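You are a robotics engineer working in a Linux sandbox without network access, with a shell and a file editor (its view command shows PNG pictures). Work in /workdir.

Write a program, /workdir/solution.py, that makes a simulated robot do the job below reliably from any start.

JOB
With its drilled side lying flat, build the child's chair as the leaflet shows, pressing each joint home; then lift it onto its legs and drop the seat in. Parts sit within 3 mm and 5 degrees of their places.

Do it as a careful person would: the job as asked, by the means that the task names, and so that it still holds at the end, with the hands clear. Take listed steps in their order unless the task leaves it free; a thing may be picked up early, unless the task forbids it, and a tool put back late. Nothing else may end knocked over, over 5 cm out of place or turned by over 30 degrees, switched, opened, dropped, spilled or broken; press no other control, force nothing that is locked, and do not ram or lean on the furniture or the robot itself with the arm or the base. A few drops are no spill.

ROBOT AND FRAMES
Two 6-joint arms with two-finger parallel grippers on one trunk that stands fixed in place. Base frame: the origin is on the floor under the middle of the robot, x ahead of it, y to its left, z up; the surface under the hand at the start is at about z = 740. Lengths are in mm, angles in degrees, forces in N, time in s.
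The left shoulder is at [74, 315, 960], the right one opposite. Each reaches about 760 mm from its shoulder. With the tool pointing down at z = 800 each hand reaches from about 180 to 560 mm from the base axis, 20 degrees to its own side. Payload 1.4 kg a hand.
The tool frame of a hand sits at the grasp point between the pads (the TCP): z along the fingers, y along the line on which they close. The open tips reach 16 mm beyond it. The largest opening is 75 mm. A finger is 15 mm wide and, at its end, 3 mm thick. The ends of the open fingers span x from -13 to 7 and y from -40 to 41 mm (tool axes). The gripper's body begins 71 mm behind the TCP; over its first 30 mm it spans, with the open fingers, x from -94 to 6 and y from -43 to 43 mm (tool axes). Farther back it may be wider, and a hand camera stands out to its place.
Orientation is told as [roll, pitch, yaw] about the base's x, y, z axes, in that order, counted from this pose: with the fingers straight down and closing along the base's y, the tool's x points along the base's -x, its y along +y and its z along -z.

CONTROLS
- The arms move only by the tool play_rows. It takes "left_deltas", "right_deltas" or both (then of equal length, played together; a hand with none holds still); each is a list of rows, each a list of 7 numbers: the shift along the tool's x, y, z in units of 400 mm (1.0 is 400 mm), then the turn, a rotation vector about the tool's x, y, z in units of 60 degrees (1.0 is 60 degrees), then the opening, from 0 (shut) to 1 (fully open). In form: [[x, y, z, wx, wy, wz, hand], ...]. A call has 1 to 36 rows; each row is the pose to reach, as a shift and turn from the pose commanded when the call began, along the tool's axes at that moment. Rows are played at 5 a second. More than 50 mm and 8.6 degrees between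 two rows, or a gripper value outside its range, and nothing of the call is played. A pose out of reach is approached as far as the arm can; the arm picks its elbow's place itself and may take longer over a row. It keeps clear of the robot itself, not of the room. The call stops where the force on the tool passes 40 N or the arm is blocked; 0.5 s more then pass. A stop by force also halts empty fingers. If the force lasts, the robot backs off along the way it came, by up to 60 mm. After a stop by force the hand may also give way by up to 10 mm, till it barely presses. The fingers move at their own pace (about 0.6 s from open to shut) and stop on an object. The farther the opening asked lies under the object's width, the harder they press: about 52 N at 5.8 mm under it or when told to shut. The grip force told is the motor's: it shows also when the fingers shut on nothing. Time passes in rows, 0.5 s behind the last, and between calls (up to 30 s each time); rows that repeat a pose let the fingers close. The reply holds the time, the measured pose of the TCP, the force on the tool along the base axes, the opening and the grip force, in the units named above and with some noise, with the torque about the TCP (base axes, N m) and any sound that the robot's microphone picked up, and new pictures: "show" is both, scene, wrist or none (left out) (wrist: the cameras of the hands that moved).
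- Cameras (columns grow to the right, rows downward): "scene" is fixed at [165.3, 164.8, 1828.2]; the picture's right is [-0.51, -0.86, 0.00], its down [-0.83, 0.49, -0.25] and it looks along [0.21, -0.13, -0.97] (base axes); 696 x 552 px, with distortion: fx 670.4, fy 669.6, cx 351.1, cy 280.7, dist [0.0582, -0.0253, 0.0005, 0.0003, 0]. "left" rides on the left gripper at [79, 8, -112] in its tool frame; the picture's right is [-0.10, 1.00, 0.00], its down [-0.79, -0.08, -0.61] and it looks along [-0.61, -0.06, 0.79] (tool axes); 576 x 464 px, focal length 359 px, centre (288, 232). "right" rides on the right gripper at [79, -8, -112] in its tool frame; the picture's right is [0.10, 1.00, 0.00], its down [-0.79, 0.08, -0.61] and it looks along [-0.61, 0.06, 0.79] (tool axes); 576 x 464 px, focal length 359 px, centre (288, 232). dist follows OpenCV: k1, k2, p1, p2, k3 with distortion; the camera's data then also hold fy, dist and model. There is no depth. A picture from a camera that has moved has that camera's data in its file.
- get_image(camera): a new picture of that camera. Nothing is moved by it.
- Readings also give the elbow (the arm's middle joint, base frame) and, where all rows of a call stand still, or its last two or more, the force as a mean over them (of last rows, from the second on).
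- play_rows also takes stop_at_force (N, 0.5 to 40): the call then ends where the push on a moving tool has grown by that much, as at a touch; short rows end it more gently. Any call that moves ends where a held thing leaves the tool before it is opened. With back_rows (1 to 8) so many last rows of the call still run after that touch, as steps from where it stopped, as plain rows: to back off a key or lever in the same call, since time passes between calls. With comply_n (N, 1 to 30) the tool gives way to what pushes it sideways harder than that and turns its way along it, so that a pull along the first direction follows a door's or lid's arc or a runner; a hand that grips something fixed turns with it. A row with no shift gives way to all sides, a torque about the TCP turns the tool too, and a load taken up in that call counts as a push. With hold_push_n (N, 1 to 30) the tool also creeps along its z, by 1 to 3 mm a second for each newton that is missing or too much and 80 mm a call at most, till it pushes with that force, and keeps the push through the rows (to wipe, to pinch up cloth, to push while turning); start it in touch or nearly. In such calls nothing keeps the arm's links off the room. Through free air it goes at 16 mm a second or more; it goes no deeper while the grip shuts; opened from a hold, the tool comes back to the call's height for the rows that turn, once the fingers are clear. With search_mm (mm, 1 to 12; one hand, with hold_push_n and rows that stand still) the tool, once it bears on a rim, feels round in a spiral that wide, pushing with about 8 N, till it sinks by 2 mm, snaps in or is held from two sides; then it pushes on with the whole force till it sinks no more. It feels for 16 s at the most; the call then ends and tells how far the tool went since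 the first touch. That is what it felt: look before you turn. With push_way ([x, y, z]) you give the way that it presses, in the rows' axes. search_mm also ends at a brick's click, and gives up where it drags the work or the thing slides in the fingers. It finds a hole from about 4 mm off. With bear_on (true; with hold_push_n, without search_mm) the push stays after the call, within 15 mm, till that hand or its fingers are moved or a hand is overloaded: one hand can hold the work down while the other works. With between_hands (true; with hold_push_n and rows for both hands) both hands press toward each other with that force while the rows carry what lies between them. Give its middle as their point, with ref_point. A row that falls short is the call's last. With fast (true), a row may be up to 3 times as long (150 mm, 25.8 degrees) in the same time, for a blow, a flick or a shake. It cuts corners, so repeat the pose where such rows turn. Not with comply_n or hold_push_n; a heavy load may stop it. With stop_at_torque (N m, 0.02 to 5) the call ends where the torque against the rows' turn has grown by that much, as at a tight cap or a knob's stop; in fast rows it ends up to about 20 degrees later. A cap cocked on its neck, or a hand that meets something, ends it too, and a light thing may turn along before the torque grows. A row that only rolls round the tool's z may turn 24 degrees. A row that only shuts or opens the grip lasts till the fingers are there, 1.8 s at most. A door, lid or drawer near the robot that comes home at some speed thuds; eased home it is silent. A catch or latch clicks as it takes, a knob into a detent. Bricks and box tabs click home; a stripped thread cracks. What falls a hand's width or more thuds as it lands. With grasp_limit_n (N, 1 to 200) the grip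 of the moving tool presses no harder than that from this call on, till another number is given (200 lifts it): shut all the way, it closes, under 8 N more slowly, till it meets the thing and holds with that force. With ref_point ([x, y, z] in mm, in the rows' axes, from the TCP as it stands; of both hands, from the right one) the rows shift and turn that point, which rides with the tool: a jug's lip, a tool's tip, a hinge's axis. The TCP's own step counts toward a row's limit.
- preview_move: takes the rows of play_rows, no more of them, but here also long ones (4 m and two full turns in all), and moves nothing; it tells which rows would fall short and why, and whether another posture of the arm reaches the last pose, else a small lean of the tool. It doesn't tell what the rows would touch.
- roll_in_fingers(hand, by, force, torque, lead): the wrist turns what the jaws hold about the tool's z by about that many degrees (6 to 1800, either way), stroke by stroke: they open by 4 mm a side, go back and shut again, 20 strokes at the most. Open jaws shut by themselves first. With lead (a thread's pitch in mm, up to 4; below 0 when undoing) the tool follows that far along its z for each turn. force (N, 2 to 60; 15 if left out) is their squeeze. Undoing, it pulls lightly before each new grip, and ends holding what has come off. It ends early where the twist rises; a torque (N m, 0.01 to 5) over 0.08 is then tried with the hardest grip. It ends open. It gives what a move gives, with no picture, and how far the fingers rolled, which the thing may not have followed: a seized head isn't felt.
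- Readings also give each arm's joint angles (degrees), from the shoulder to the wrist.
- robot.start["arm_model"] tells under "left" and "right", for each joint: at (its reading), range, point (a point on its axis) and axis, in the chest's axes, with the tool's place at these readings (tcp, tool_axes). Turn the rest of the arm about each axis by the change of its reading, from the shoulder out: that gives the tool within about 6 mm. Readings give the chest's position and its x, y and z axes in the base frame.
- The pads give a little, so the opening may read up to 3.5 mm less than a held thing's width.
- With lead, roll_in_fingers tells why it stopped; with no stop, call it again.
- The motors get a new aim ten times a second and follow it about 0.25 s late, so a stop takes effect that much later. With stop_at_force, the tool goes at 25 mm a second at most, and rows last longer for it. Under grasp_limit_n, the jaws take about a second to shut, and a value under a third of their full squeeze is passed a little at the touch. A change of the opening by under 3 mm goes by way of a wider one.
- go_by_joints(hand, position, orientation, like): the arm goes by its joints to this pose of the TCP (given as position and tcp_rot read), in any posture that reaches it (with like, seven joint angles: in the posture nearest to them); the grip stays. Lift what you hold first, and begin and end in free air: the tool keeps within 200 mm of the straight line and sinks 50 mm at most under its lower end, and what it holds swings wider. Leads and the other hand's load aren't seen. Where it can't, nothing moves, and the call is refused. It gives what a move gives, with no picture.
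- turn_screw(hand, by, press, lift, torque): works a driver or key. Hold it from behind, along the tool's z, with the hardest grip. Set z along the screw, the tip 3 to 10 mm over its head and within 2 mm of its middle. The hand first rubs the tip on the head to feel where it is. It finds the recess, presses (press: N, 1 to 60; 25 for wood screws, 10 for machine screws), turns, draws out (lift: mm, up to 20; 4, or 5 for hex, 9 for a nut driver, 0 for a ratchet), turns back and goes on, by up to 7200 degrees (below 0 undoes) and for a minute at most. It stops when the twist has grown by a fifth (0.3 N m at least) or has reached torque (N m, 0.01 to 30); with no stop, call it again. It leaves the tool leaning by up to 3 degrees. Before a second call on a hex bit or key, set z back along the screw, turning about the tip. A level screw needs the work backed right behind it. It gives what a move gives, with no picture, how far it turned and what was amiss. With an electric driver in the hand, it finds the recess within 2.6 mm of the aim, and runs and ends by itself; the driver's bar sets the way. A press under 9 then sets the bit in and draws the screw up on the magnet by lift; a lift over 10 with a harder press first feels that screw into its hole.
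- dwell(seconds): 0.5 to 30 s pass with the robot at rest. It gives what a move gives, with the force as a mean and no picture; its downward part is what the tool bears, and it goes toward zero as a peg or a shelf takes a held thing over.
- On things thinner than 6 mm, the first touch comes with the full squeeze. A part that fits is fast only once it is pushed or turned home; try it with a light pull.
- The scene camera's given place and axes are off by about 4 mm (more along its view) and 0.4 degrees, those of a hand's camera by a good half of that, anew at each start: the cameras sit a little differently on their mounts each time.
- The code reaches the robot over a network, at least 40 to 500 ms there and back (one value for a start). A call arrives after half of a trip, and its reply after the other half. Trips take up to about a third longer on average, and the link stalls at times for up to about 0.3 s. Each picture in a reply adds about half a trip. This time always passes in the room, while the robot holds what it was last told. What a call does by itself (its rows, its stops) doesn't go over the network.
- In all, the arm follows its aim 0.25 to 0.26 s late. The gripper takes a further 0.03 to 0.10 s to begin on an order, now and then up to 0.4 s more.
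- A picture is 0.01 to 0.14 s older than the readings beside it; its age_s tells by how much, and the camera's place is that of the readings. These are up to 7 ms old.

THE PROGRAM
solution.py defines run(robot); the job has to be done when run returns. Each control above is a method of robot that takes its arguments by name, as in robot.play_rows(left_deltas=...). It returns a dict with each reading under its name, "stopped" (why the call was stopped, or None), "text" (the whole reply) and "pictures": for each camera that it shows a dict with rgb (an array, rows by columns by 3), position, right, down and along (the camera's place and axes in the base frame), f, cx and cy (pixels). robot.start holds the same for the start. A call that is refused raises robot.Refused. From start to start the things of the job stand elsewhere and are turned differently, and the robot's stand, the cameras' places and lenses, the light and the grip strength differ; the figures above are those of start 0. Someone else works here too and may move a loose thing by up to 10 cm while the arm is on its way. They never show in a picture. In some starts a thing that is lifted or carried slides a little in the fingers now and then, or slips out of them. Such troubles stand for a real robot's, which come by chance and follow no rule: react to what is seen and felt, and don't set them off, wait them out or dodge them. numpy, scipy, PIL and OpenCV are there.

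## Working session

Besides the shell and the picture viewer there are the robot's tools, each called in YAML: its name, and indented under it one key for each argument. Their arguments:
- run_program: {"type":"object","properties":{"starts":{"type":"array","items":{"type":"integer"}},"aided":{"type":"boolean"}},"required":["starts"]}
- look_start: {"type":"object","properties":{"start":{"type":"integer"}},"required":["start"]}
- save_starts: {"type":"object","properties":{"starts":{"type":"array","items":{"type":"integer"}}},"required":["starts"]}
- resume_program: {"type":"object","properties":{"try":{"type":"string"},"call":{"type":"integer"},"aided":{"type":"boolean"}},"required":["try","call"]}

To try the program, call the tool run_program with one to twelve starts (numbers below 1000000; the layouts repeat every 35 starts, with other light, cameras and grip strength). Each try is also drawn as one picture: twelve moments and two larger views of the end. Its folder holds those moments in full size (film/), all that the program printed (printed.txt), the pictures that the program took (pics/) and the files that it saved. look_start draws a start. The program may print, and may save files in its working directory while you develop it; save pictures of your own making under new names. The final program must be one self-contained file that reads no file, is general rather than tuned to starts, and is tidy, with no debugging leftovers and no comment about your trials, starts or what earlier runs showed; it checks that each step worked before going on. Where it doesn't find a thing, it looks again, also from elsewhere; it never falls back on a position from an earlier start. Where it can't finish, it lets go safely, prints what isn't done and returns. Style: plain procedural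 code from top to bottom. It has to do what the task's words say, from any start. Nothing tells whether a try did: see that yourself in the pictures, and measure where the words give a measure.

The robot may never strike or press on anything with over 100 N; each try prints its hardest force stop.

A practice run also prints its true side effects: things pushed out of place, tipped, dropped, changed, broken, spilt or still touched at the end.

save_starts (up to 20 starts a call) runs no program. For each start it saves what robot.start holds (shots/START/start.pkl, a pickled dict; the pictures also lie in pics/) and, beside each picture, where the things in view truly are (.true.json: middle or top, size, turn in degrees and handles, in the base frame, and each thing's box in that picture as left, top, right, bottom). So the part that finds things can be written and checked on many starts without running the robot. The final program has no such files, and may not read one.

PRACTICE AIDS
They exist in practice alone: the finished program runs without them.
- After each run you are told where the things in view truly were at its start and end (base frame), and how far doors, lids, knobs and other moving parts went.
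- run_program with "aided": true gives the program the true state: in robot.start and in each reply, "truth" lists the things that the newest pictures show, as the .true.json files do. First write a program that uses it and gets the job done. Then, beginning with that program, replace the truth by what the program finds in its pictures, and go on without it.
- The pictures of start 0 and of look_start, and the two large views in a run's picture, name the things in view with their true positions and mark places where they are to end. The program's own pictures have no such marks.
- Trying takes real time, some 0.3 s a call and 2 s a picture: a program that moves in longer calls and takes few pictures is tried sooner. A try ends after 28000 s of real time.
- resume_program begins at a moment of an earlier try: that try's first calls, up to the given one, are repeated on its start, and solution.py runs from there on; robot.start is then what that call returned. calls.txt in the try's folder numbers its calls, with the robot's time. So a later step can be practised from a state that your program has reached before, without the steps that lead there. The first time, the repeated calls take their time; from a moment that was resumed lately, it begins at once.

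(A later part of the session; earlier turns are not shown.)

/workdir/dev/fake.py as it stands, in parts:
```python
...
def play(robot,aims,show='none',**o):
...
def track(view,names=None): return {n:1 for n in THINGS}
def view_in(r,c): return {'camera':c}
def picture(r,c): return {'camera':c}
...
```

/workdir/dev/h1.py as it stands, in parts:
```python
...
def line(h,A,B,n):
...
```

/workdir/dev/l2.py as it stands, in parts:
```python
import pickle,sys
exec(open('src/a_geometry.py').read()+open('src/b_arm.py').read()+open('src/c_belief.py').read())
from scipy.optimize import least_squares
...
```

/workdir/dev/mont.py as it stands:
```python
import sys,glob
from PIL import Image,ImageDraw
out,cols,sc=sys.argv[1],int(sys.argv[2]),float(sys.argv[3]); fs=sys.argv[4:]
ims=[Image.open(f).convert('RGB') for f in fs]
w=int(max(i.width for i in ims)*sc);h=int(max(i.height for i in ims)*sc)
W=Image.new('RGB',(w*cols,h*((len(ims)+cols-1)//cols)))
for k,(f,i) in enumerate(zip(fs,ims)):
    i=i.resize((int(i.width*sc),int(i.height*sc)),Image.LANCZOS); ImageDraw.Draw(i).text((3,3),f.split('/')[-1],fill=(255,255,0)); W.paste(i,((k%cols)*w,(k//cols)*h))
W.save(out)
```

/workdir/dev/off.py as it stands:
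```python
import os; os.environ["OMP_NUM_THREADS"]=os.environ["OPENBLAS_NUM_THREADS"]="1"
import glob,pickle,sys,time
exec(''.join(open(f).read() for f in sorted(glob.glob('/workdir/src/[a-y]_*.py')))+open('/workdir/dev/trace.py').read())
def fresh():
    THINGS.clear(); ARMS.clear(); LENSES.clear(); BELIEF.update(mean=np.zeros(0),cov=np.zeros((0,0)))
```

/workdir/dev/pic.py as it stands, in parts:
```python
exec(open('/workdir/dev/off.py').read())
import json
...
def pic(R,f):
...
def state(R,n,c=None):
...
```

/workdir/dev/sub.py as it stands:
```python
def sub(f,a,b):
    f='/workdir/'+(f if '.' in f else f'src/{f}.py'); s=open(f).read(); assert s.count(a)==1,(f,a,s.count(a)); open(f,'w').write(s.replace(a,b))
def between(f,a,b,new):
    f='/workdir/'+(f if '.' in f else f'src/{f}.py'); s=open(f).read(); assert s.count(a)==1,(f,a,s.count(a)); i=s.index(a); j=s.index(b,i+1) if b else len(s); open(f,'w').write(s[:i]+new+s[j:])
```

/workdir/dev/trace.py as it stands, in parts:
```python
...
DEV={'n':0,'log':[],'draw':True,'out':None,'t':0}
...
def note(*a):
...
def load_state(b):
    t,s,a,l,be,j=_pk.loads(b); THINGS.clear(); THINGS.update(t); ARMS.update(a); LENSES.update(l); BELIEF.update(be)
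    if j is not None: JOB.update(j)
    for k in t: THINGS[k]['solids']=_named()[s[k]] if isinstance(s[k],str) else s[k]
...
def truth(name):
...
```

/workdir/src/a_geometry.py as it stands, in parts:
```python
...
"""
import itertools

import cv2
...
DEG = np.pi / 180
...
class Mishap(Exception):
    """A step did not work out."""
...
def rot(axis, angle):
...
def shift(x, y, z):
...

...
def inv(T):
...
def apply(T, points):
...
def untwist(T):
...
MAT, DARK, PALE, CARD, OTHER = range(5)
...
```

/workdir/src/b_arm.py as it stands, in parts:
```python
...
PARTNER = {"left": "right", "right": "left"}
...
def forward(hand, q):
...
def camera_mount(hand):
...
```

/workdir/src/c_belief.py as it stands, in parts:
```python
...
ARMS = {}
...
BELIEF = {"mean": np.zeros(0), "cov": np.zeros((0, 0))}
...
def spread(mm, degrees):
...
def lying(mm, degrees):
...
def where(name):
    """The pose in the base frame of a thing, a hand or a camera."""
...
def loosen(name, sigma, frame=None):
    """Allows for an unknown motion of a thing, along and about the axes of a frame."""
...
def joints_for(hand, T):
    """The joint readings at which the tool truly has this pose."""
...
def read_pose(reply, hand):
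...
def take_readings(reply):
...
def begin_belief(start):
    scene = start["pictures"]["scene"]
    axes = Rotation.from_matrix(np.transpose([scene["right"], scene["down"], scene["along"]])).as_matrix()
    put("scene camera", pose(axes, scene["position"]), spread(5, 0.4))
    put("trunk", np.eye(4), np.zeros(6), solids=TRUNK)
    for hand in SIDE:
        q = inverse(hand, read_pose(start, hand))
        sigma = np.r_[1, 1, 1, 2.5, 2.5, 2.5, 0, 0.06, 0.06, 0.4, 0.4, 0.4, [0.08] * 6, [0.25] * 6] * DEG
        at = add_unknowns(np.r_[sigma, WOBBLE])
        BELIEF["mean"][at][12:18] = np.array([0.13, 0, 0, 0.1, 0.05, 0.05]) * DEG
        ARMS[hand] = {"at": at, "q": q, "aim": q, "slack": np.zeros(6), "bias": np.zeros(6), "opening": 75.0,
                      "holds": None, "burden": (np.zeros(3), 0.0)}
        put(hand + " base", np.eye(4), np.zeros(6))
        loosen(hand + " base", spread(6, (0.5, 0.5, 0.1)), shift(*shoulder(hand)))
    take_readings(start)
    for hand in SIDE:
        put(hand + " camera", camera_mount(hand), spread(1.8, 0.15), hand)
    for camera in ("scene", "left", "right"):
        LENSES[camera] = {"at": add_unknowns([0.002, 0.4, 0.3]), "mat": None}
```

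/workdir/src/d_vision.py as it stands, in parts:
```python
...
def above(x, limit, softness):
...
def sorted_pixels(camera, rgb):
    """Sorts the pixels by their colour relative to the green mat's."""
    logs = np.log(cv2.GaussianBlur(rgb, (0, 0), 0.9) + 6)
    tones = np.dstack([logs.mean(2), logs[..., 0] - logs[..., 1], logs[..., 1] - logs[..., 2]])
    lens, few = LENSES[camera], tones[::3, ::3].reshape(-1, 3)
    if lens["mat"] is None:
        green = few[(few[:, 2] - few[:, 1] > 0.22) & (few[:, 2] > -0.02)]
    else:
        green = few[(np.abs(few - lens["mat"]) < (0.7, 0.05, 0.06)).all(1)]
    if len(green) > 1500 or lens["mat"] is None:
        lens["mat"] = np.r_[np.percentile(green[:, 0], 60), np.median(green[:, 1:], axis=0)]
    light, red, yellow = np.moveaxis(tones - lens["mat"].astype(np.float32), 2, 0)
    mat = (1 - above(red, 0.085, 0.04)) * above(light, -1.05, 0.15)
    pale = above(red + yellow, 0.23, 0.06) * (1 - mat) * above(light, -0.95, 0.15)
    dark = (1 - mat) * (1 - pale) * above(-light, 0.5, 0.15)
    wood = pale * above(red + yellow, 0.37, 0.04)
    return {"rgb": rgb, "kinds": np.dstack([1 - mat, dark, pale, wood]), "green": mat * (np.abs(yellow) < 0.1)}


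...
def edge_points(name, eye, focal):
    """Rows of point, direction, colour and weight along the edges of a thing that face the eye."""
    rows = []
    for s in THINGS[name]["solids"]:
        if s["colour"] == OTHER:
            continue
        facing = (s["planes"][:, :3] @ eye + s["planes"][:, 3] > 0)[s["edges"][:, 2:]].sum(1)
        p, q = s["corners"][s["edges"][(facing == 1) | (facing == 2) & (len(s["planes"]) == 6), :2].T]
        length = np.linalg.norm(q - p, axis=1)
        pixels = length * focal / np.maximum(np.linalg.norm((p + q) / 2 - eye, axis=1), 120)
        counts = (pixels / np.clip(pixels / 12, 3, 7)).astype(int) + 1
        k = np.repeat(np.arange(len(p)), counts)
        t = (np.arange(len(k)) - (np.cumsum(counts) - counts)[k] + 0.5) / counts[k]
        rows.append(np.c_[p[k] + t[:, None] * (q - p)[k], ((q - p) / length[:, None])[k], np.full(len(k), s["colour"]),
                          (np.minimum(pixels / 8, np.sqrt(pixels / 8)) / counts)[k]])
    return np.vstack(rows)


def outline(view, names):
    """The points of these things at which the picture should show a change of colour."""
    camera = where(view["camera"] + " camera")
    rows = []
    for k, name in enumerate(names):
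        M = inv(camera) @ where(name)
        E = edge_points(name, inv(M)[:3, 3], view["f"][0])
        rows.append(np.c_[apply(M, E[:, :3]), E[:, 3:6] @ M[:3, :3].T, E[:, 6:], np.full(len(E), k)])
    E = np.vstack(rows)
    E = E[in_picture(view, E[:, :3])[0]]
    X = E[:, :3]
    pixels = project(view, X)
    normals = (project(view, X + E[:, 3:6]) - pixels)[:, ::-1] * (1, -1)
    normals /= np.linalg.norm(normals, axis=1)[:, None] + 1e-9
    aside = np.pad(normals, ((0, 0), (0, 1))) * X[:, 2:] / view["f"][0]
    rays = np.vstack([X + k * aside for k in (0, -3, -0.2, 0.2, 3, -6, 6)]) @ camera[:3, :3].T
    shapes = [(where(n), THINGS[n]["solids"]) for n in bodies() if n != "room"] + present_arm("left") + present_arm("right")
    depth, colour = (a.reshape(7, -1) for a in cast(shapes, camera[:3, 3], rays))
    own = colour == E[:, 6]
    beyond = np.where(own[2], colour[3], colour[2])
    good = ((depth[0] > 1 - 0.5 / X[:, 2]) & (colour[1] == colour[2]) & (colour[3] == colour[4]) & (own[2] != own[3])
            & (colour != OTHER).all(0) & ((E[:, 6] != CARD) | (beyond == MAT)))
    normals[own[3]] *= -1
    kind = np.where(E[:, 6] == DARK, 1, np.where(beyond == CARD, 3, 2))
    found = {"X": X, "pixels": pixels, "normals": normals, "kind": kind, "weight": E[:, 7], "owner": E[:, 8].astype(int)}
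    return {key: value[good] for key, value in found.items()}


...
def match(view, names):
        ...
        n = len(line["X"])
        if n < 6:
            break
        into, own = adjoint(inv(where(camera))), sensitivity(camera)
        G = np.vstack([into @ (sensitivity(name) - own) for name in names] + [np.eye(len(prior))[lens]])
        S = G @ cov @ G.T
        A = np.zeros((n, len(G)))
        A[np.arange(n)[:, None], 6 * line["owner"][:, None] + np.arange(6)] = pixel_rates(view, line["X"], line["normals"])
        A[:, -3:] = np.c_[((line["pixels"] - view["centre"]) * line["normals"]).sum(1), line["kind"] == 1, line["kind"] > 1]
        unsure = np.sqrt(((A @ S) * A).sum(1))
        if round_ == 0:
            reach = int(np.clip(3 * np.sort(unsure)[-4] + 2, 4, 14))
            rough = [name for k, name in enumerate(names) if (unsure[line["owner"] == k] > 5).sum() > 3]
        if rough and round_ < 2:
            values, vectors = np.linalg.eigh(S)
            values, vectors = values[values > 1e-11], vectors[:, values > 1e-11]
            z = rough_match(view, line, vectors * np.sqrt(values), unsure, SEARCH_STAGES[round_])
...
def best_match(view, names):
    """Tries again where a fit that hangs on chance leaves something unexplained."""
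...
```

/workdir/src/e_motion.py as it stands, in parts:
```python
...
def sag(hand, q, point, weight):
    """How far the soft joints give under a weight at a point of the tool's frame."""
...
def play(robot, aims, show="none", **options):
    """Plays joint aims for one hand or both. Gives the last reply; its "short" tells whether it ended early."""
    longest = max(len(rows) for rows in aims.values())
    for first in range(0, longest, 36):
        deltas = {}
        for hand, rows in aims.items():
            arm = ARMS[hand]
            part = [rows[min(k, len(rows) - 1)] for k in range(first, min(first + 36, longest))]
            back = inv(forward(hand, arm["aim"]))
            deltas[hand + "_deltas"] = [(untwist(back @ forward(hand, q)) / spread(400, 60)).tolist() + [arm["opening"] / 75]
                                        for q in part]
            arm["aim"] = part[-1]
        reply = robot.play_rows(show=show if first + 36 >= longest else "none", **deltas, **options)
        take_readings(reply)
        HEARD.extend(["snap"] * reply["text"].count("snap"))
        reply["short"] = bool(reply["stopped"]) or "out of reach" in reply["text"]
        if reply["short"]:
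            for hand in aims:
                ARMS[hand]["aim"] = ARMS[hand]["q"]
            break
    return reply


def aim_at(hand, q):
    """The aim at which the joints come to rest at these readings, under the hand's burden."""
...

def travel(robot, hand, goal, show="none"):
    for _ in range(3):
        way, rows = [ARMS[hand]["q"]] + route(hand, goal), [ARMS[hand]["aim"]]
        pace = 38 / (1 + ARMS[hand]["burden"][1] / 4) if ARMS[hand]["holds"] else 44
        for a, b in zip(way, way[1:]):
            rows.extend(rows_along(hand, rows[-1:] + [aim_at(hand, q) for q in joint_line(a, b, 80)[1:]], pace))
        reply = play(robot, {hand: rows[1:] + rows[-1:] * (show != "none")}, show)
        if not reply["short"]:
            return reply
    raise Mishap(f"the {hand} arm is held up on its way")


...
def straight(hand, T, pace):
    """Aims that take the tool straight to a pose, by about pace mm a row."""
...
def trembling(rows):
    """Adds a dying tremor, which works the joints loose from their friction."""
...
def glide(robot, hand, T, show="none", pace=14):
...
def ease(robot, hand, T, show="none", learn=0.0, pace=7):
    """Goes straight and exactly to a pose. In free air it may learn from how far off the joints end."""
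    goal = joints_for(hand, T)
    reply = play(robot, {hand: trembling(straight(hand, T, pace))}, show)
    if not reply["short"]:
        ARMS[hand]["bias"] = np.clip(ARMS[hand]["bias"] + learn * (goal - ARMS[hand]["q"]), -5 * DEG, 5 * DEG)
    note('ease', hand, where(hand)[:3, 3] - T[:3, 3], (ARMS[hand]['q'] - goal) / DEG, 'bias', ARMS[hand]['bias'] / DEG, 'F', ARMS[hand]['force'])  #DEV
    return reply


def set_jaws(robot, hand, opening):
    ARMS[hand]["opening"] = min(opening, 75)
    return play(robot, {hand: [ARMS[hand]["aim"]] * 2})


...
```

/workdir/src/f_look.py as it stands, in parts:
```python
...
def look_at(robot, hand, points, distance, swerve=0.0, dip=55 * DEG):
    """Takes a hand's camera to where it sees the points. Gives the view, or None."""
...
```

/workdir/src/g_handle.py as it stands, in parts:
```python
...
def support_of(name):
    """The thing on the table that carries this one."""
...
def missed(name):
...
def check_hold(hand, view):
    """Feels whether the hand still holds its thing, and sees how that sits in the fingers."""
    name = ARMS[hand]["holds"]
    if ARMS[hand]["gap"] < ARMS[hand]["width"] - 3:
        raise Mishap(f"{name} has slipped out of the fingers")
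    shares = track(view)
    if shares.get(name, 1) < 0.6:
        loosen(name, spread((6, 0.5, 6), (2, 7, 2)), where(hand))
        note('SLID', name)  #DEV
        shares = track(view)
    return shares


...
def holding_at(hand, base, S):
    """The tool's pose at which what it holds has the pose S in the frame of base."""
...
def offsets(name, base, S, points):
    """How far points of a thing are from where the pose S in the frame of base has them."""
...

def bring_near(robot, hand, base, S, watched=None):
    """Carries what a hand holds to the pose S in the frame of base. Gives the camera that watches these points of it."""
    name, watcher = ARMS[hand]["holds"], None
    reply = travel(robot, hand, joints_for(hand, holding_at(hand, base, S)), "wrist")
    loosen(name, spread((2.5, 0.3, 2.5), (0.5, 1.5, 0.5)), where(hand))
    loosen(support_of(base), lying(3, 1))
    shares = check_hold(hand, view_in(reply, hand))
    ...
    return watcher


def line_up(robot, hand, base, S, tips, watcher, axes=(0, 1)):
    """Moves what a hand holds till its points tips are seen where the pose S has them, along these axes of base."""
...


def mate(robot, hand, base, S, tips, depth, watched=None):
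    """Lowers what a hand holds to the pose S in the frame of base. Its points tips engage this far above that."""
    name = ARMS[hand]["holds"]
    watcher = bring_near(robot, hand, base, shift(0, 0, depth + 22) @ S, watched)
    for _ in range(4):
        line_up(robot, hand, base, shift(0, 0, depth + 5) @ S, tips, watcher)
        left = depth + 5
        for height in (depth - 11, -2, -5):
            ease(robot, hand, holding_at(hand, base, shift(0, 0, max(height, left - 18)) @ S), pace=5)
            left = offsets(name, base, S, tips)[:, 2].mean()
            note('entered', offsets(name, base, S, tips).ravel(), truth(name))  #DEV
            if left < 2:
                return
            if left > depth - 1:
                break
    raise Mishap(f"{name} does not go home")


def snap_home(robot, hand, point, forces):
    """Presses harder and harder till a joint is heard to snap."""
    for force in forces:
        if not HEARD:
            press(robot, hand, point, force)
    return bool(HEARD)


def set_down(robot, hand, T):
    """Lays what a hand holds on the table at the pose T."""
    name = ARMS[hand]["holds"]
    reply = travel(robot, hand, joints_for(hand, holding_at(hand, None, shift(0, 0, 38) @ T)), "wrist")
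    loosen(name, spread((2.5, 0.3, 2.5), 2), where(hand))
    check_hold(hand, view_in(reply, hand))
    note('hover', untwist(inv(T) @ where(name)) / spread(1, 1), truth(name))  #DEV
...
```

```bash
cd /workdir; grep -v -E "cand" runs/021_start16/notes.txt | sed -n '/STEP fit_dowel (5, False)/,/STEP fit_dowel (4, False)/p' | cut -c1-230 | head -90
```

```text
[96s c20] STEP fit_dowel (5, False)
[96s c20] plan dowel 0 left 0.42 [ 0.57  0.   -0.82] [-4.59  0.   24.55] [  6.  37. 106.   0.   6.   3.] [-36.  63.  55.  24.  -1.  -7.]
[100s c21]   view 23 left 13 tray:0.64
[104s c22] ease left [-4.09  0.97 -1.77] [ 0.01 -0.38  1.03 -0.46 -0.22  0.06] bias [ 0.06  0.23 -0.29  0.02  0.17 -0.06] F [-1.   0.5  0.8]
[104s c22]   view 24 left 13 tray:0.56
[104s c22] doubt [0.53 0.2  0.32]
[107s c23] ease left [1.48 2.03 0.01] [ 0.16  0.29 -0.55  0.29  0.21  0.22] bias [-0.    0.11 -0.07 -0.09  0.08 -0.15] F [-1.8 -0.9 -0.6]
[109s c24] ease left [0.28 0.96 0.1 ] [ 0.07  0.05 -0.13  0.09  0.16 -0.13] bias [-0.03  0.09 -0.02 -0.13  0.02 -0.09] F [2.1 0.4 1.3]
[111s c25] grasped dowel 0 6.5 |dowel 0 T[549, 332, 765] y-90 t0 d[ 0.2  1.  -0. ]
[113s c26]   view 25 left 13 tray:0.68 dowel 0:0.97
[113s c26] lifted |dowel 0 T[546, 332, 805] y-90 t1 d[ 0.7  1.2 -0.4] [542.44 333.3  829.34] [ 0.4  0.5 -1.2] (array([10.51, -0.95, 22.51]), np.float64(0.01417176))
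[117s c27]   view 26 left 7 dowel 0:0.86
[120s c28] ease left [ 0.48 -0.12  0.98] [ 0.08 -0.17  0.19 -0.21  0.03 -0.11] bias [-0.08  0.21 -0.15  0.02 -0.   -0.01] F [-5.6  3.1  0.7]
[120s c28]   view 27 left 6 dowel 0:0.86
[120s c28] look [-0.13  0.05  1.14] [1.46 0.93 1.23] |dowel 0 T[560, -61, 784] y-120 t0 d[-0.1  0.7  0.1] |lower T[392, 35, 749] y-90 t0 d[-0.4 -0.1 -0. ]
[123s c29] ease left [ 3.5  -3.85 11.35] [-0.13 -1.   -0.01 -0.55  0.14 -0.22] bias [-0.08  0.21 -0.15  0.02 -0.   -0.01] F [ 3.9 -4.7  0.4]
[123s c29] entered [ 4.36 -4.74 14.46] |dowel 0 T[563, -67, 778] y-120 t1 d[1.  2.3 0.4]
[125s c30] ease left [-0.49 -0.34 -2.41] [-0.02  0.38 -0.27  0.14  0.17  0.08] bias [-0.07 -0.06  0.04 -0.07 -0.12 -0.07] F [ 5.4 -4.2 -0.6]
[125s c30]   view 28 left 6 dowel 0:0.86
[125s c30] look [-0.97  1.31 -2.77] [1.34 0.85 1.13] |dowel 0 T[560, -60, 779] y-120 t1 d[-0.7  0.8  1.2] |lower T[392, 35, 749] y-90 t0 d[-0.3 -0.2 -0. ]
[128s c31] ease left [-1.18 -0.13 -1.34] [-0.16 -0.08  0.43 -0.23 -0.12 -0.16] bias [ 0.04 -0.   -0.26  0.09 -0.04  0.04] F [-2.6  2.   0.7]
[128s c31]   view 29 left 6 dowel 0:0.86
[128s c31] look [-2.15 -0.76 -0.87] [1.25 0.8  1.04] |dowel 0 T[559, -62, 781] y-120 t0 d[-0.9  0.8  1.1] |lower T[392, 35, 749] y-90 t0 d[-0.3 -0.3 -0. ]
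[130s c32] ease left [0.26 0.22 3.93] [ 0.12 -0.55  0.27  0.02  0.13  0.28] bias [-0.04  0.38 -0.45  0.07 -0.13 -0.16] F [ 5.3 -4.5 -0.4]
[130s c32]   view 30 left 6 dowel 0:0.86
[130s c32] look [0.43 1.37 3.86] [1.19 0.75 0.97] |dowel 0 T[562, -60, 786] y-120 t0 d[-1.4  1.   0.8] |lower T[392, 35, 749] y-90 t0 d[-0.2 -0.3 -0. ]
[132s c33] ease left [-0.75  0.46 -3.05] [-0.09  0.21  0.2  -0.15 -0.2  -0.12] bias [ 0.02  0.24 -0.59  0.17  0.01 -0.08] F [ 5.1 -4.2  0.8]
[132s c33]   view 31 left 6 dowel 0:0.86
[132s c33] look [-1.26  1.07 -3.27] [1.13 0.71 0.93] |dowel 0 T[560, -61, 778] y-119 t0 d[-0.8  1.6  1.6] |lower T[392, 35, 749] y-90 t0 d[-0.2 -0.3 -0.1]
[135s c34] ease left [-0.7  -0.72 -2.6 ] [-0.16  0.32 -0.08 -0.09 -0.04 -0.14] bias [ 0.13  0.01 -0.53  0.24  0.04  0.02] F [-8.8  6.8 -1. ]
[135s c34]   view 32 left 6 dowel 0:0.86
[135s c34] look [-0.49 -1.37 -1.56] [1.08 0.68 0.88] |dowel 0 T[561, -63, 780] y-119 t0 d[-1.1  1.3  1.3] |lower T[392, 35, 749] y-90 t0 d[-0.2 -0.3 -0.1]
[138s c35] ease left [ 3.6  -3.61 12.67] [-0.03 -0.72 -1.03  0.49  0.08 -0.22] bias [ 0.13  0.01 -0.53  0.24  0.04  0.02] F [ 5.3 -4.2  2.2]
[138s c35] entered [ 4.27 -4.29 15.73] |dowel 0 T[564, -67, 778] y-120 t1 d[0.4 2.7 1.6]
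[140s c36] ease left [3.21 0.03 3.65] [ 0.22  0.2  -1.08  0.47  0.    0.22] bias [-0.03 -0.12  0.22 -0.09  0.04 -0.13] F [ 2.6 -2.4 -0.3]
[140s c36]   view 33 left 6 dowel 0:0.86
[140s c36] look [2.97 0.89 3.1 ] [1.04 0.66 0.85] |dowel 0 T[565, -61, 784] y-119 t0 d[-1.7  1.6  2. ] |lower T[392, 35, 749] y-90 t0 d[-0.1 -0.4 -0.1]
[143s c37] ease left [-2.63  1.36 -4.11] [-0.1  -0.39  1.64 -0.96 -0.13 -0.13] bias [ 0.04  0.15 -0.92  0.58  0.13 -0.04] F [-3.7  3.2 -1. ]
[143s c37]   view 34 left 6 dowel 0:0.86
[143s c37] look [-2.6   1.96 -3.78] [1.01 0.63 0.82] |dowel 0 T[560, -60, 777] y-119 t0 d[-2.   1.5  2.1] |lower T[392, 35, 749] y-90 t0 d[-0.1 -0.4 -0.1]
[145s c38] ease left [-0.86 -1.51  0.57] [-0.17  0.1  -0.35  0.31  0.14 -0.07] bias [ 0.16  0.09 -0.68  0.36  0.03  0.01] F [-7.2  6.  -0.4]
[145s c38]   view 35 left 6 dowel 0:0.85
[145s c38] look [-1.21 -1.35  0.71] [0.97 0.62 0.79] |dowel 0 T[561, -63, 782] y-120 t0 d[-1.6  1.3  1.6] |lower T[392, 35, 749] y-90 t0 d[-0.  -0.4 -0.1]
[147s c39] ease left [-0.41  0.19  1.54] [ 0.07 -0.36  0.36 -0.09  0.08 -0.05] bias [ 0.11  0.34 -0.94  0.42 -0.03  0.05] F [-4.1  3.8 -0.5]
[147s c39]   view 36 left 6 dowel 0:0.85
[147s c39] look [-0.51  0.38  1.57] [0.95 0.6  0.77] |dowel 0 T[562, -62, 782] y-119 t0 d[-1.9  2.1  2.5] |lower T[392, 35, 749] y-90 t0 d[-0.  -0.4 -0.1]
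[150s c40] ease left [ 5.29 -4.38 12.89] [ 0.06 -0.35 -1.71  0.6   0.17 -0.03] bias [ 0.11  0.34 -0.94  0.42 -0.03  0.05] F [ 4.8 -6.   3.5]
[150s c40] entered [ 6.07 -5.14 15.96] |dowel 0 T[567, -68, 778] y-120 t2 d[-0.7  2.9  1.8]
[153s c41] ease left [ 1.74 -0.77  2.93] [ 0.07  0.19 -0.96  0.54 -0.12  0.01] bias [ 0.07  0.2  -0.26  0.04  0.06  0.04] F [10.  -8.  -0.5]
[153s c41]   view 37 left 6 dowel 0:0.85
[153s c41] look [ 1.18 -0.59  2.47] [0.93 0.59 0.75] |dowel 0 T[563, -63, 783] y-119 t0 d[-1.3  2.1  2.3] |lower T[392, 35, 749] y-90 t0 d[-0.1 -0.4 -0.1]
[155s c42] ease left [ 0.87 -2.01  2.85] [-0.17  0.14 -0.82  0.39 -0.13  0.05] bias [ 0.19  0.11  0.31 -0.23  0.15  0.01] F [-0.3  0.5 -0.7]
[155s c42]   view 38 left 6 dowel 0:0.86
[155s c42] look [ 1.75 -1.63  3.32] [0.91 0.57 0.72] |dowel 0 T[564, -64, 784] y-120 t1 d[-1.8  2.1  2.2] |lower T[392, 35, 749] y-90 t0 d[-0.  -0.4 -0.1]
[157s c43] ease left [-0.85  0.54 -2.08] [ 0.07 -0.17  0.8  -0.6   0.12  0.16] bias [ 0.14  0.22 -0.24  0.2   0.07 -0.11] F [-2.9  2.7 -0.5]
[157s c43]   view 39 left 6 dowel 0:0.85
[157s c43] look [-0.88  0.23 -1.89] [0.89 0.57 0.71] |dowel 0 T[562, -62, 779] y-120 t0 d[-2.3  1.9  2. ] |lower T[392, 35, 749] y-90 t0 d[-0.  -0.4 -0.1]
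[160s c44] ease left [ 1.68 -2.75 11.11] [-0.09 -0.95 -0.33  0.32  0.11 -0.18] bias [ 0.14  0.22 -0.24  0.2   0.07 -0.11] F [-8.1  5.6  0.5]
[160s c44] entered [ 2.15 -3.27 14.14] |dowel 0 T[564, -65, 777] y-119 t1 d[-1.4  1.6  1. ]
[160s c44] SETBACK fit_dowel (5, False) dowel 0 does not go home
[160s c44] CHECKPOINT setback
[166s c46]   view 40 left 13 dowel 0:0.97
[170s c47] ease left [ 0.37 -0.79  0.59] [ 0.02  0.09 -0.42  0.52  0.15 -0.09] bias [ 0.13  0.16  0.05 -0.17 -0.04 -0.05] F [-3.2  0.1  1. ]
[170s c47]   view 41 left 12 dowel 0:0.92
[170s c47] look [0.67 0.74 0.89] [0.92 0.15 0.69] |dowel 0 T[551, 333, 786] y-90 t1 d[-1.5  1.   1. ] |-
[173s c48] ease left [ 0.2   0.38 -1.84] [-0.01  0.35 -0.2  -0.01 -0.22 -0.04] bias [ 0.13 -0.08  0.19 -0.16  0.12 -0.02] F [ 1.3  1.2 -1.7]
[173s c48]   view 42 left 13 dowel 0:0.95
[173s c48] look [-0.21  0.6  -2.38] [0.85 0.14 0.65] |dowel 0 T[550, 333, 783] y-90 t1 d[-1.3  0.7  0.7] |-
[176s c49] ease left [-0.77 -0.23 -0.11] [ 0.02 -0.09  0.17 -0.03  0.03  0.07] bias [ 0.13 -0.08  0.19 -0.16  0.12 -0.02] F [ 3.4  1.3 -0.6]
[176s c49] entered [-0.81 -0.23  4.89] |dowel 0 T[549, 332, 769] y-90 t1 d[-1.1  0.9  1. ]
[178s c50] ease left [-0.44 -0.19  2.32] [ 0.1  -0.53  0.46 -0.29  0.11 -0.02] bias [ 0.13 -0.08  0.19 -0.16  0.12 -0.02] F [ 3.3 -0.3 -1. ]
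[178s c50] entered [-0.18 -0.24  0.34] |dowel 0 T[550, 332, 765] y-90 t0 d[-1.6  0.9  0.4]
[182s c52] REVIEW []
[186s c54]   view 43 scene 22 
[186s c54] plan dowel 0 left 0.7 [ 0.57  0.   -0.82] [-4.59  0.   24.55] [  6.  37. 106.   0.   6.   3.] [-36.  66.  51.  26.  -0.  -7.]
[190s c55]   view 44 left 14 
[194s c56] ease left [-0.75 -1.07  0.86] [-0.19 -0.29  0.24 -0.06 -0.03 -0.03] bias [ 0.12  0.32 -0.21 -0.08  0.04 -0.07] F [ 3.6  0.2 -1.1]
[194s c56]   view 45 left 13 tray:0.56
[194s c56] doubt [1.05 0.3  0.54]
[197s c57] ease left [-0.98  0.48  0.27] [ 0.18 -0.11  0.06  0.19  0.11 -0.15] bias [ 0.05  0.37 -0.24 -0.16 -0.01 -0.01] F [-0.6 -0.5 -1.5]
[198s c58] grasped dowel 0 6.5 |dowel 0 T[550, 332, 765] y-90 t1 d[-0.3  1.   0.2]
[200s c59]   view 46 left 13 dowel 0:1.00
[200s c59] lifted |dowel 0 T[549, 332, 804] y-90 t1 d[0.7 1.5 0.3] [544.42 333.73 829.45] [-0.1 -0.1 -1.3] (array([ 9.55, -0.34, 23.48]), np.float64(0.01417176))
[204s c60]   view 47 left 6 dowel 0:0.97
[207s c61] ease left [ 1.16  0.72 -2.47] [ 0.04  0.7  -0.92  0.47 -0.09  0.04] bias [ 0.02 -0.12  0.41 -0.48  0.06 -0.04] F [-1.2  0.8 -0.5]
[207s c61]   view 48 left 6 dowel 0:0.85
[207s c61] look [-0.69  0.28 -2.34] [1.52 0.97 1.25] |dowel 0 T[564, -65, 779] y-120 t0 d[-0.6  1.2  1.5] |lower T[396, 32, 749] y-90 t0 d[ 0.1  0.1 -0.1]
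[210s c62] ease left [ 3.99 -3.11 11.68] [-0.   -1.12  0.2  -0.75  0.22  0.  ] bias [ 0.02 -0.12  0.41 -0.48  0.06 -0.04] F [ 5.5 -3.6  3.1]
[210s c62] entered [ 4.95 -3.94 14.81] |dowel 0 T[569, -69, 778] y-120 t2 d[-0.5  1.4  0.7]
[213s c63] ease left [-0.07  0.52 -2.41] [-0.05 -0.03  0.63 -0.66 -0.11 -0.06] bias [ 0.05 -0.11 -0.03 -0.02  0.13  0.  ] F [ 3.8 -3.7  0. ]
```

```bash
cd /workdir; cat > /tmp/p.py <<'E'
import sys; sys.path.insert(0,'/workdir/dev')
from sub import *
sub('e_motion','''    goal = joints_for(hand, T)
    reply = play(robot, {hand: trembling(straight(hand, T, pace))}, show)
''','''    goal, learn = joints_for(hand, T), learn * min(1, 0.35 + ARMS[hand]["burden"][1] / 3)
    reply = play(robot, {hand: trembling(straight(hand, T, pace))}, show)
''')
sub('e_motion','''def set_jaws(''','''def stir(robot, hand, T, radius):
    """Feels round a pose in a widening spiral and comes back to its middle."""
    poses = [shift(*rot(2, 0.8 * k)[:, 0] * radius * min(k / 22, (27 - k) / 5)) @ T for k in range(28)]
    play(robot, {hand: trembling(straight(hand, T, 7) + [aim_at(hand, joints_for(hand, P)) for P in poses])})


def set_jaws(''')
sub('e_motion','''            for hand in aims:
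                ARMS[hand]["aim"] = ARMS[hand]["q"]
''','''            for hand in aims:
                ARMS[hand].update(aim=ARMS[hand]["q"] - sag(hand, ARMS[hand]["q"], *ARMS[hand]["burden"]), adrift=True)
''')
sub('e_motion','''def travel(robot, hand, goal, show="none"):
    for _ in range(3):
''','''def reset_aim(robot, hand):
    """Rows count from the commanded pose, which a stop leaves uncertain; this commands it outright."""
    arm = ARMS[hand]
    T = forward(hand, arm["aim"])
    angles = Rotation.from_matrix(T[:3, :3] @ rot(1, -np.pi)).as_euler("xyz", degrees=True)
    with contextlib.suppress(robot.Refused):
        reply = robot.go_by_joints(hand=hand, position=T[:3, 3].tolist(), orientation=angles.tolist())
        take_readings(reply)
        arm["adrift"] = bool(reply["stopped"])


def travel(robot, hand, goal, show="none"):
    for _ in range(3):
        if ARMS[hand]["adrift"]:
            reset_aim(robot, hand)
''')
sub('a_geometry','import itertools\n','import contextlib\nimport itertools\n')
sub('c_belief','"holds": None, "burden"','"holds": None, "adrift": False, "burden"')
sub('dev/trace.py',"ARMS.update(a);","ARMS.update({h:dict({'adrift':False},**v) for h,v in a.items()});")
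sub('g_handle','''        loosen(name, spread((6, 0.5, 6), (2, 7, 2)), where(hand))
        note('SLID', name)  #DEV
        shares = track(view)
    return shares
''','''        cov = BELIEF["cov"].copy()
        loosen(name, spread((6, 0.5, 6), (2, 7, 2)), where(hand))
        if best_match(view, [name])[2].get(name, 0) > shares[name] + 0.2:
            note('SLID', name)  #DEV
            return track(view)
        note('NOT SLID', name)  #DEV
        BELIEF["cov"] = cov
    return shares
''')
between('g_handle','def bring_near(','def line_up(','''def watch(robot, hand, points, swerve=0.0):
    """A view of points of what a hand holds, from the other hand if that can have one."""
    points = apply(where(ARMS[hand]["holds"]), points)
    return look_at(robot, PARTNER[hand], points, 190 + np.ptp(points, axis=0).max() / 2, swerve, 35 * DEG) or picture(robot, "scene")


def bring_near(robot, hand, base, S, watched=None):
    """Carries what a hand holds to the pose S in the frame of base. Gives the camera that watches these points of it."""
    name, watcher = ARMS[hand]["holds"], None
    reply = travel(robot, hand, joints_for(hand, holding_at(hand, base, S)), "wrist")
    loosen(name, spread((2.5, 0.3, 2.5), (0.5, 1.5, 0.5)), where(hand))
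    loosen(support_of(base), lying(3, 1))
    shares = check_hold(hand, view_in(reply, hand))
    if watched is not None:
        view = watch(robot, hand, watched)
        watcher = view["camera"]
        shares.update(check_hold(hand, view))
    if shares.get(base, 1) < 0.4:
        raise missed(base)
    return watcher


''')
between('g_handle','def mate(','def snap_home(','''def mate(robot, hand, base, S, tips, depth, watched=None):
    """Lowers what a hand holds to the pose S in the frame of base. Its points tips engage this far above that."""
    def sink(height):
        ease(robot, hand, holding_at(hand, base, shift(0, 0, height) @ S), pace=5)
        note('entered', offsets(name, base, S, tips).ravel(), truth(name))  #DEV
        return offsets(name, base, S, tips)[:, 2].mean()

    name = ARMS[hand]["holds"]
    watcher = bring_near(robot, hand, base, shift(0, 0, depth + 22) @ S, watched)
    for attempt in range(4):
        if attempt:
            glide(robot, hand, holding_at(hand, base, shift(0, 0, depth + 10) @ S))
            loosen(name, spread((2.5, 0.3, 2.5), (0.5, 1.5, 0.5)), where(hand))
            loosen(support_of(base), lying(3, 1))
            view = watch(robot, hand, tips if watched is None else watched, (0, 0.6, -0.6)[attempt - 1])
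            watcher = view["camera"]
            check_hold(hand, view)
        line_up(robot, hand, base, shift(0, 0, depth + 5) @ S, tips, watcher)
        left = sink(depth - 11)
        if left > depth - 3:
            note('STIR')  #DEV
            stir(robot, hand, holding_at(hand, base, shift(0, 0, min(left, depth + 3) - 4) @ S), 4.5)
            left = sink(depth - 11)
        for height in (-2, -5):
            if 2 < left < depth - 1:
                left = sink(max(height, left - 18))
        if left < depth - 9:
            return
    raise Mishap(f"{name} does not go home")


''')
E
python3 /tmp/p.py; cat dev/pic.py; grep -v -E "cand" runs/021_start1/notes.txt | grep -B6 -A2 -E "view (120|123) " | cut -c1-200;  grep -B6 -A2 -E "view 137 " runs/021_start3/notes.txt| cut -c1-200; python3 dev/mont.py v/m.png 3 0.7 runs/021_start1/v120_*.jpg runs/021_start3/v137_*.jpg runs/021_start16/v196_*.jpg; ls runs/021_start1/state* | tail -5;  ls runs/021_start3/state* | tail -5; ls runs/021_start1/pics | tail -5
```

```text
exec(open('/workdir/dev/off.py').read())
import json
os.makedirs('/tmp/t5',exist_ok=True); os.chdir('/tmp/t5')
def pic(R,f):
    p=json.load(open(f'/workdir/runs/{R}/pics/{f}.json')); p['rgb']=cv2.imread(f'/workdir/runs/{R}/pics/{f}.png')[...,::-1]; return make_view(f.split('_')[1],p)
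def state(R,n,c=None):
    load_state(open(f'/workdir/runs/{R}/state{n:04d}.pkl','rb').read())
    if c: take_readings(pickle.load(open(f'/workdir/runs/{R}/log.pkl','rb'))[1][c-1][2])
[780s c218] press 12 [ 1.08  0.47 10.75] [ 281.3  -180.87  967.38]
[786s c221]   view 119 right 9 
[786s c221] left ['snap'] [-0.05 -0.12 -0.04  0.01 -0.01 -0.09] |- |lower T[402, -85, 749] y-90 t0 d[-3.6 -0.4  0.1]
[786s c221] CHECKPOINT fit_rail
[786s c221] STEP fit_rail (5,)
[786s c221] plan rail 5 right 2.63 [ 0.71  0.   -0.71] [0. 0. 0.] [  30.   46.   84.   33.   43. -111.] [-46.  31. 131. -22. -27. -31.]
[800s c223]   view 120 right 3 rail 5:0.43
[800s c223] SETBACK fit_rail (5,) rail 5 is not where it was
[800s c223] CHECKPOINT setback
[803s c224] REVIEW ['rail 5']
[807s c226]   view 121 scene 18 
[811s c227]   view 122 right 2 rail 4:0.37
[817s c228]   view 123 right 2 rail 5:0.62
[817s c228] found again rail 5 True [ 380.93 -551.33  763.85] [ 378.88 -552.35  764.  ] |-
[817s c228] plan rail 5 right 3.1 [ 0.71  0.   -0.71] [ 0.  0. 30.] [  30.   44.   82.   38.   43. -111.] [-50.  28. 137. -23. -29. -34.]
[868s c253] press 12 [ 0.78  0.77 11.95] [ 264.7  -124.54  967.54]
[873s c256]   view 136 right 13 
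[873s c256] left ['snap'] [-0.07 -0.18 -0.05  0.02 -0.01 -0.27] |rail 3 T[268, -124, 868] y90 t0 d[-2.1 -0.3  0.1] |lower T[382, -26, 749] y-89 t0 d[-1.4 -1.7  0.1]
[873s c256] CHECKPOINT fit_rail
[873s c256] STEP fit_rail (5,)
[873s c256] plan rail 5 right 1.92 [ 0.71  0.   -0.71] [0. 0. 0.] [ 38.  50.  77.  41.  46. -99.] [-19.  23. 149. -41.  -9.  -8.]
[881s c257]   view 137 right 4 rail 4:0.56 rail 5:0.45
[881s c257] SETBACK fit_rail (5,) rail 5 is not where it was
[881s c257] CHECKPOINT setback
runs/021_start1/state0192.pkl
runs/021_start1/state0221.pkl
runs/021_start1/state0223.pkl
runs/021_start1/state0230.pkl
runs/021_start1/state0236.pkl
runs/021_start3/state0240.pkl
runs/021_start3/state0256.pkl
runs/021_start3/state0257.pkl
runs/021_start3/state0264.pkl
runs/021_start3/state0270.pkl
273_right.png
274_right.json
274_right.png
275_right.json
275_right.png
```

View /workdir/v/m.png

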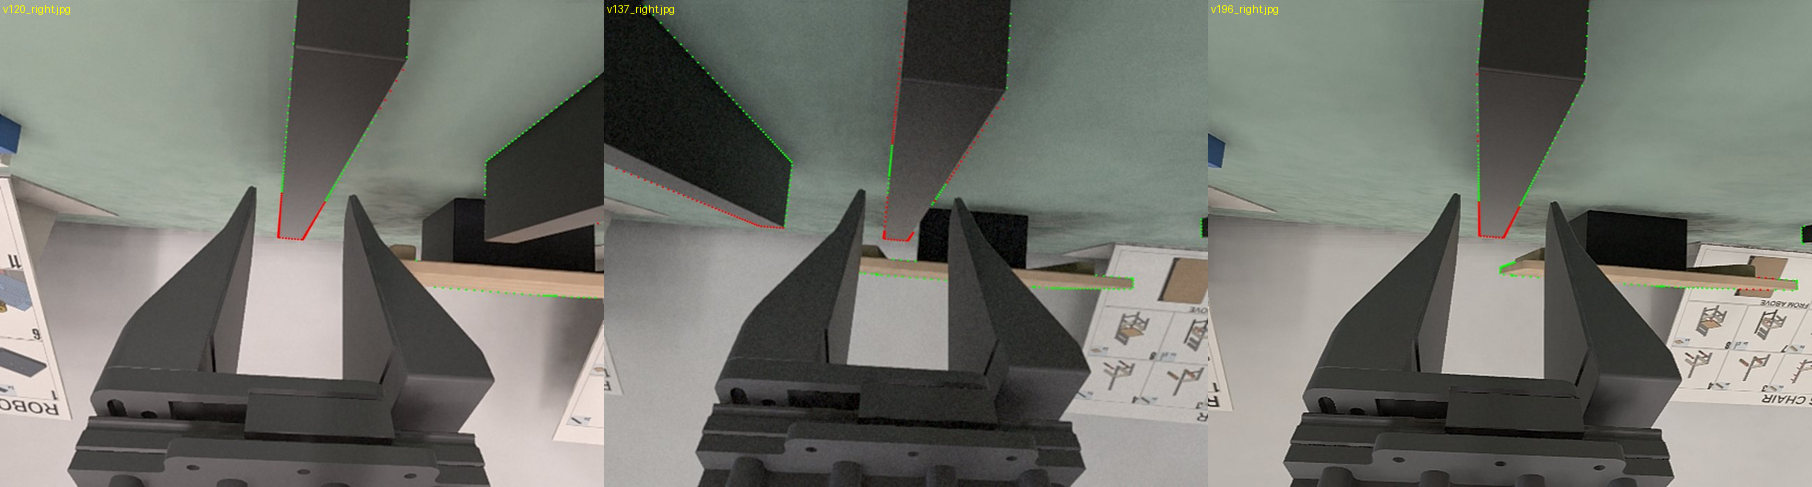

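```bash
cd /workdir; cat > /tmp/t.py <<'E'
exec(open('/workdir/dev/pic.py').read())
for R,n in (('021_start1',223),('021_start1',230),('021_start1',236),('021_start3',257),('021_start3',264),('021_start3',270)):
    start,log=pickle.load(open(f'/workdir/runs/{R}/log.pkl','rb'))
    state(R,n); cam=read_pose(log[n-1][2],'right')@camera_mount('right')
    f=min(glob.glob(f'/workdir/runs/{R}/pics/*_right.json'),key=lambda f:np.linalg.norm(json.load(open(f))['position']-cam[:3,3]))
    v=pic(R,os.path.basename(f)[:-5]); T=where('rail 5'); sh=track(v); print(R,n,os.path.basename(f),{k:round(float(x),2) for k,x in sh.items()},untwist(inv(T)@where('rail 5'))/spread(1,1))
E
python3 /tmp/t.py; cat > /tmp/p.py <<'E'
import sys; sys.path.insert(0,'/workdir/dev')
from sub import *
sub('d_vision','''    dark = (1 - mat) * (1 - pale) * above(-light, 0.5, 0.15)
''','''    dark = (1 - mat) * (1 - pale) * above(-light, 0.5, 0.15)
    dull = np.maximum(dark, 0.55 * (1 - mat) * (1 - pale) * above(-light, -0.15, 0.15))
''')
sub('d_vision','[1 - mat, dark, pale, wood]','[1 - mat, dark, pale, wood, dull]')
sub('d_vision','kind = np.where(E[:, 6] == DARK, 1,','kind = np.where(E[:, 6] == DARK, 4,')
sub('d_vision','line["kind"] == 1, line["kind"] > 1]','line["kind"] == 4, line["kind"] < 4]')
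sub('d_vision','''        t = (np.arange(len(k)) - (np.cumsum(counts) - counts)[k] + 0.5) / counts[k]
''','''        t = (np.arange(len(k)) - (np.cumsum(counts) - counts)[k] + 0.5) / counts[k]
        t /= t + (1 - t) * np.clip(np.linalg.norm(q - eye, axis=1) / np.linalg.norm(p - eye, axis=1), 0.4, 2.5)[k]
''')
E
python3 /tmp/p.py; echo; python3 /tmp/t.py
```

```text
021_start1 223 261_right.json {'seat': 1.0, 'rail 4': 0.97, 'rail 5': 0.43} [-0.  0.  0.  0. -0.  0.]
021_start1 230 275_right.json {'seat': 0.09, 'rail 4': 0.04, 'rail 5': 0.29} [0. 0. 0. 0. 0. 0.]
021_start1 236 275_right.json {'seat': 1.0, 'rail 4': 0.86, 'rail 5': 0.39} [ 0.  0. -0. -0.  0.  0.]
021_start3 257 297_right.json {'seat': 1.0, 'lower': 1.0, 'rail 4': 0.56, 'rail 5': 0.46} [ 0.   -0.    0.01  0.   -0.   -0.  ]
021_start3 264 304_right.json {'seat': 1.0, 'lower': 0.86, 'rail 4': 0.58, 'rail 5': 0.43} [-0.    0.01 -0.02 -0.   -0.    0.  ]
021_start3 270 310_right.json {'seat': 1.0, 'rail 4': 0.57, 'rail 5': 0.35} [-0.    0.01 -0.   -0.    0.    0.  ]

021_start1 223 261_right.json {'seat': 1.0, 'rail 4': 1.0, 'rail 5': 1.0} [0.05 0.19 0.48 0.07 0.02 0.  ]
021_start1 230 275_right.json {'seat': 0.1, 'rail 4': 0.06, 'rail 5': 1.0} [ 0.11  2.81  0.52 -0.09  0.01  0.  ]
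021_start1 236 275_right.json {'seat': 1.0, 'rail 4': 1.0, 'rail 5': 1.0} [ 0.03 -0.16  0.21 -0.06  0.02 -0.  ]
021_start3 257 297_right.json {'seat': 1.0, 'lower': 1.0, 'rail 4': 0.96, 'rail 5': 0.72} [-0.01  0.41  1.19 -0.01  0.01 -0.01]
021_start3 264 304_right.json {'seat': 0.97, 'lower': 0.92, 'rail 4': 0.96, 'rail 5': 0.99} [-0.01  0.05 -0.17 -0.03  0.01 -0.  ]
021_start3 270 310_right.json {'seat': 1.0, 'rail 4': 0.97, 'rail 5': 0.64} [-0.03  0.06  0.29 -0.01  0.01  0.  ]
```

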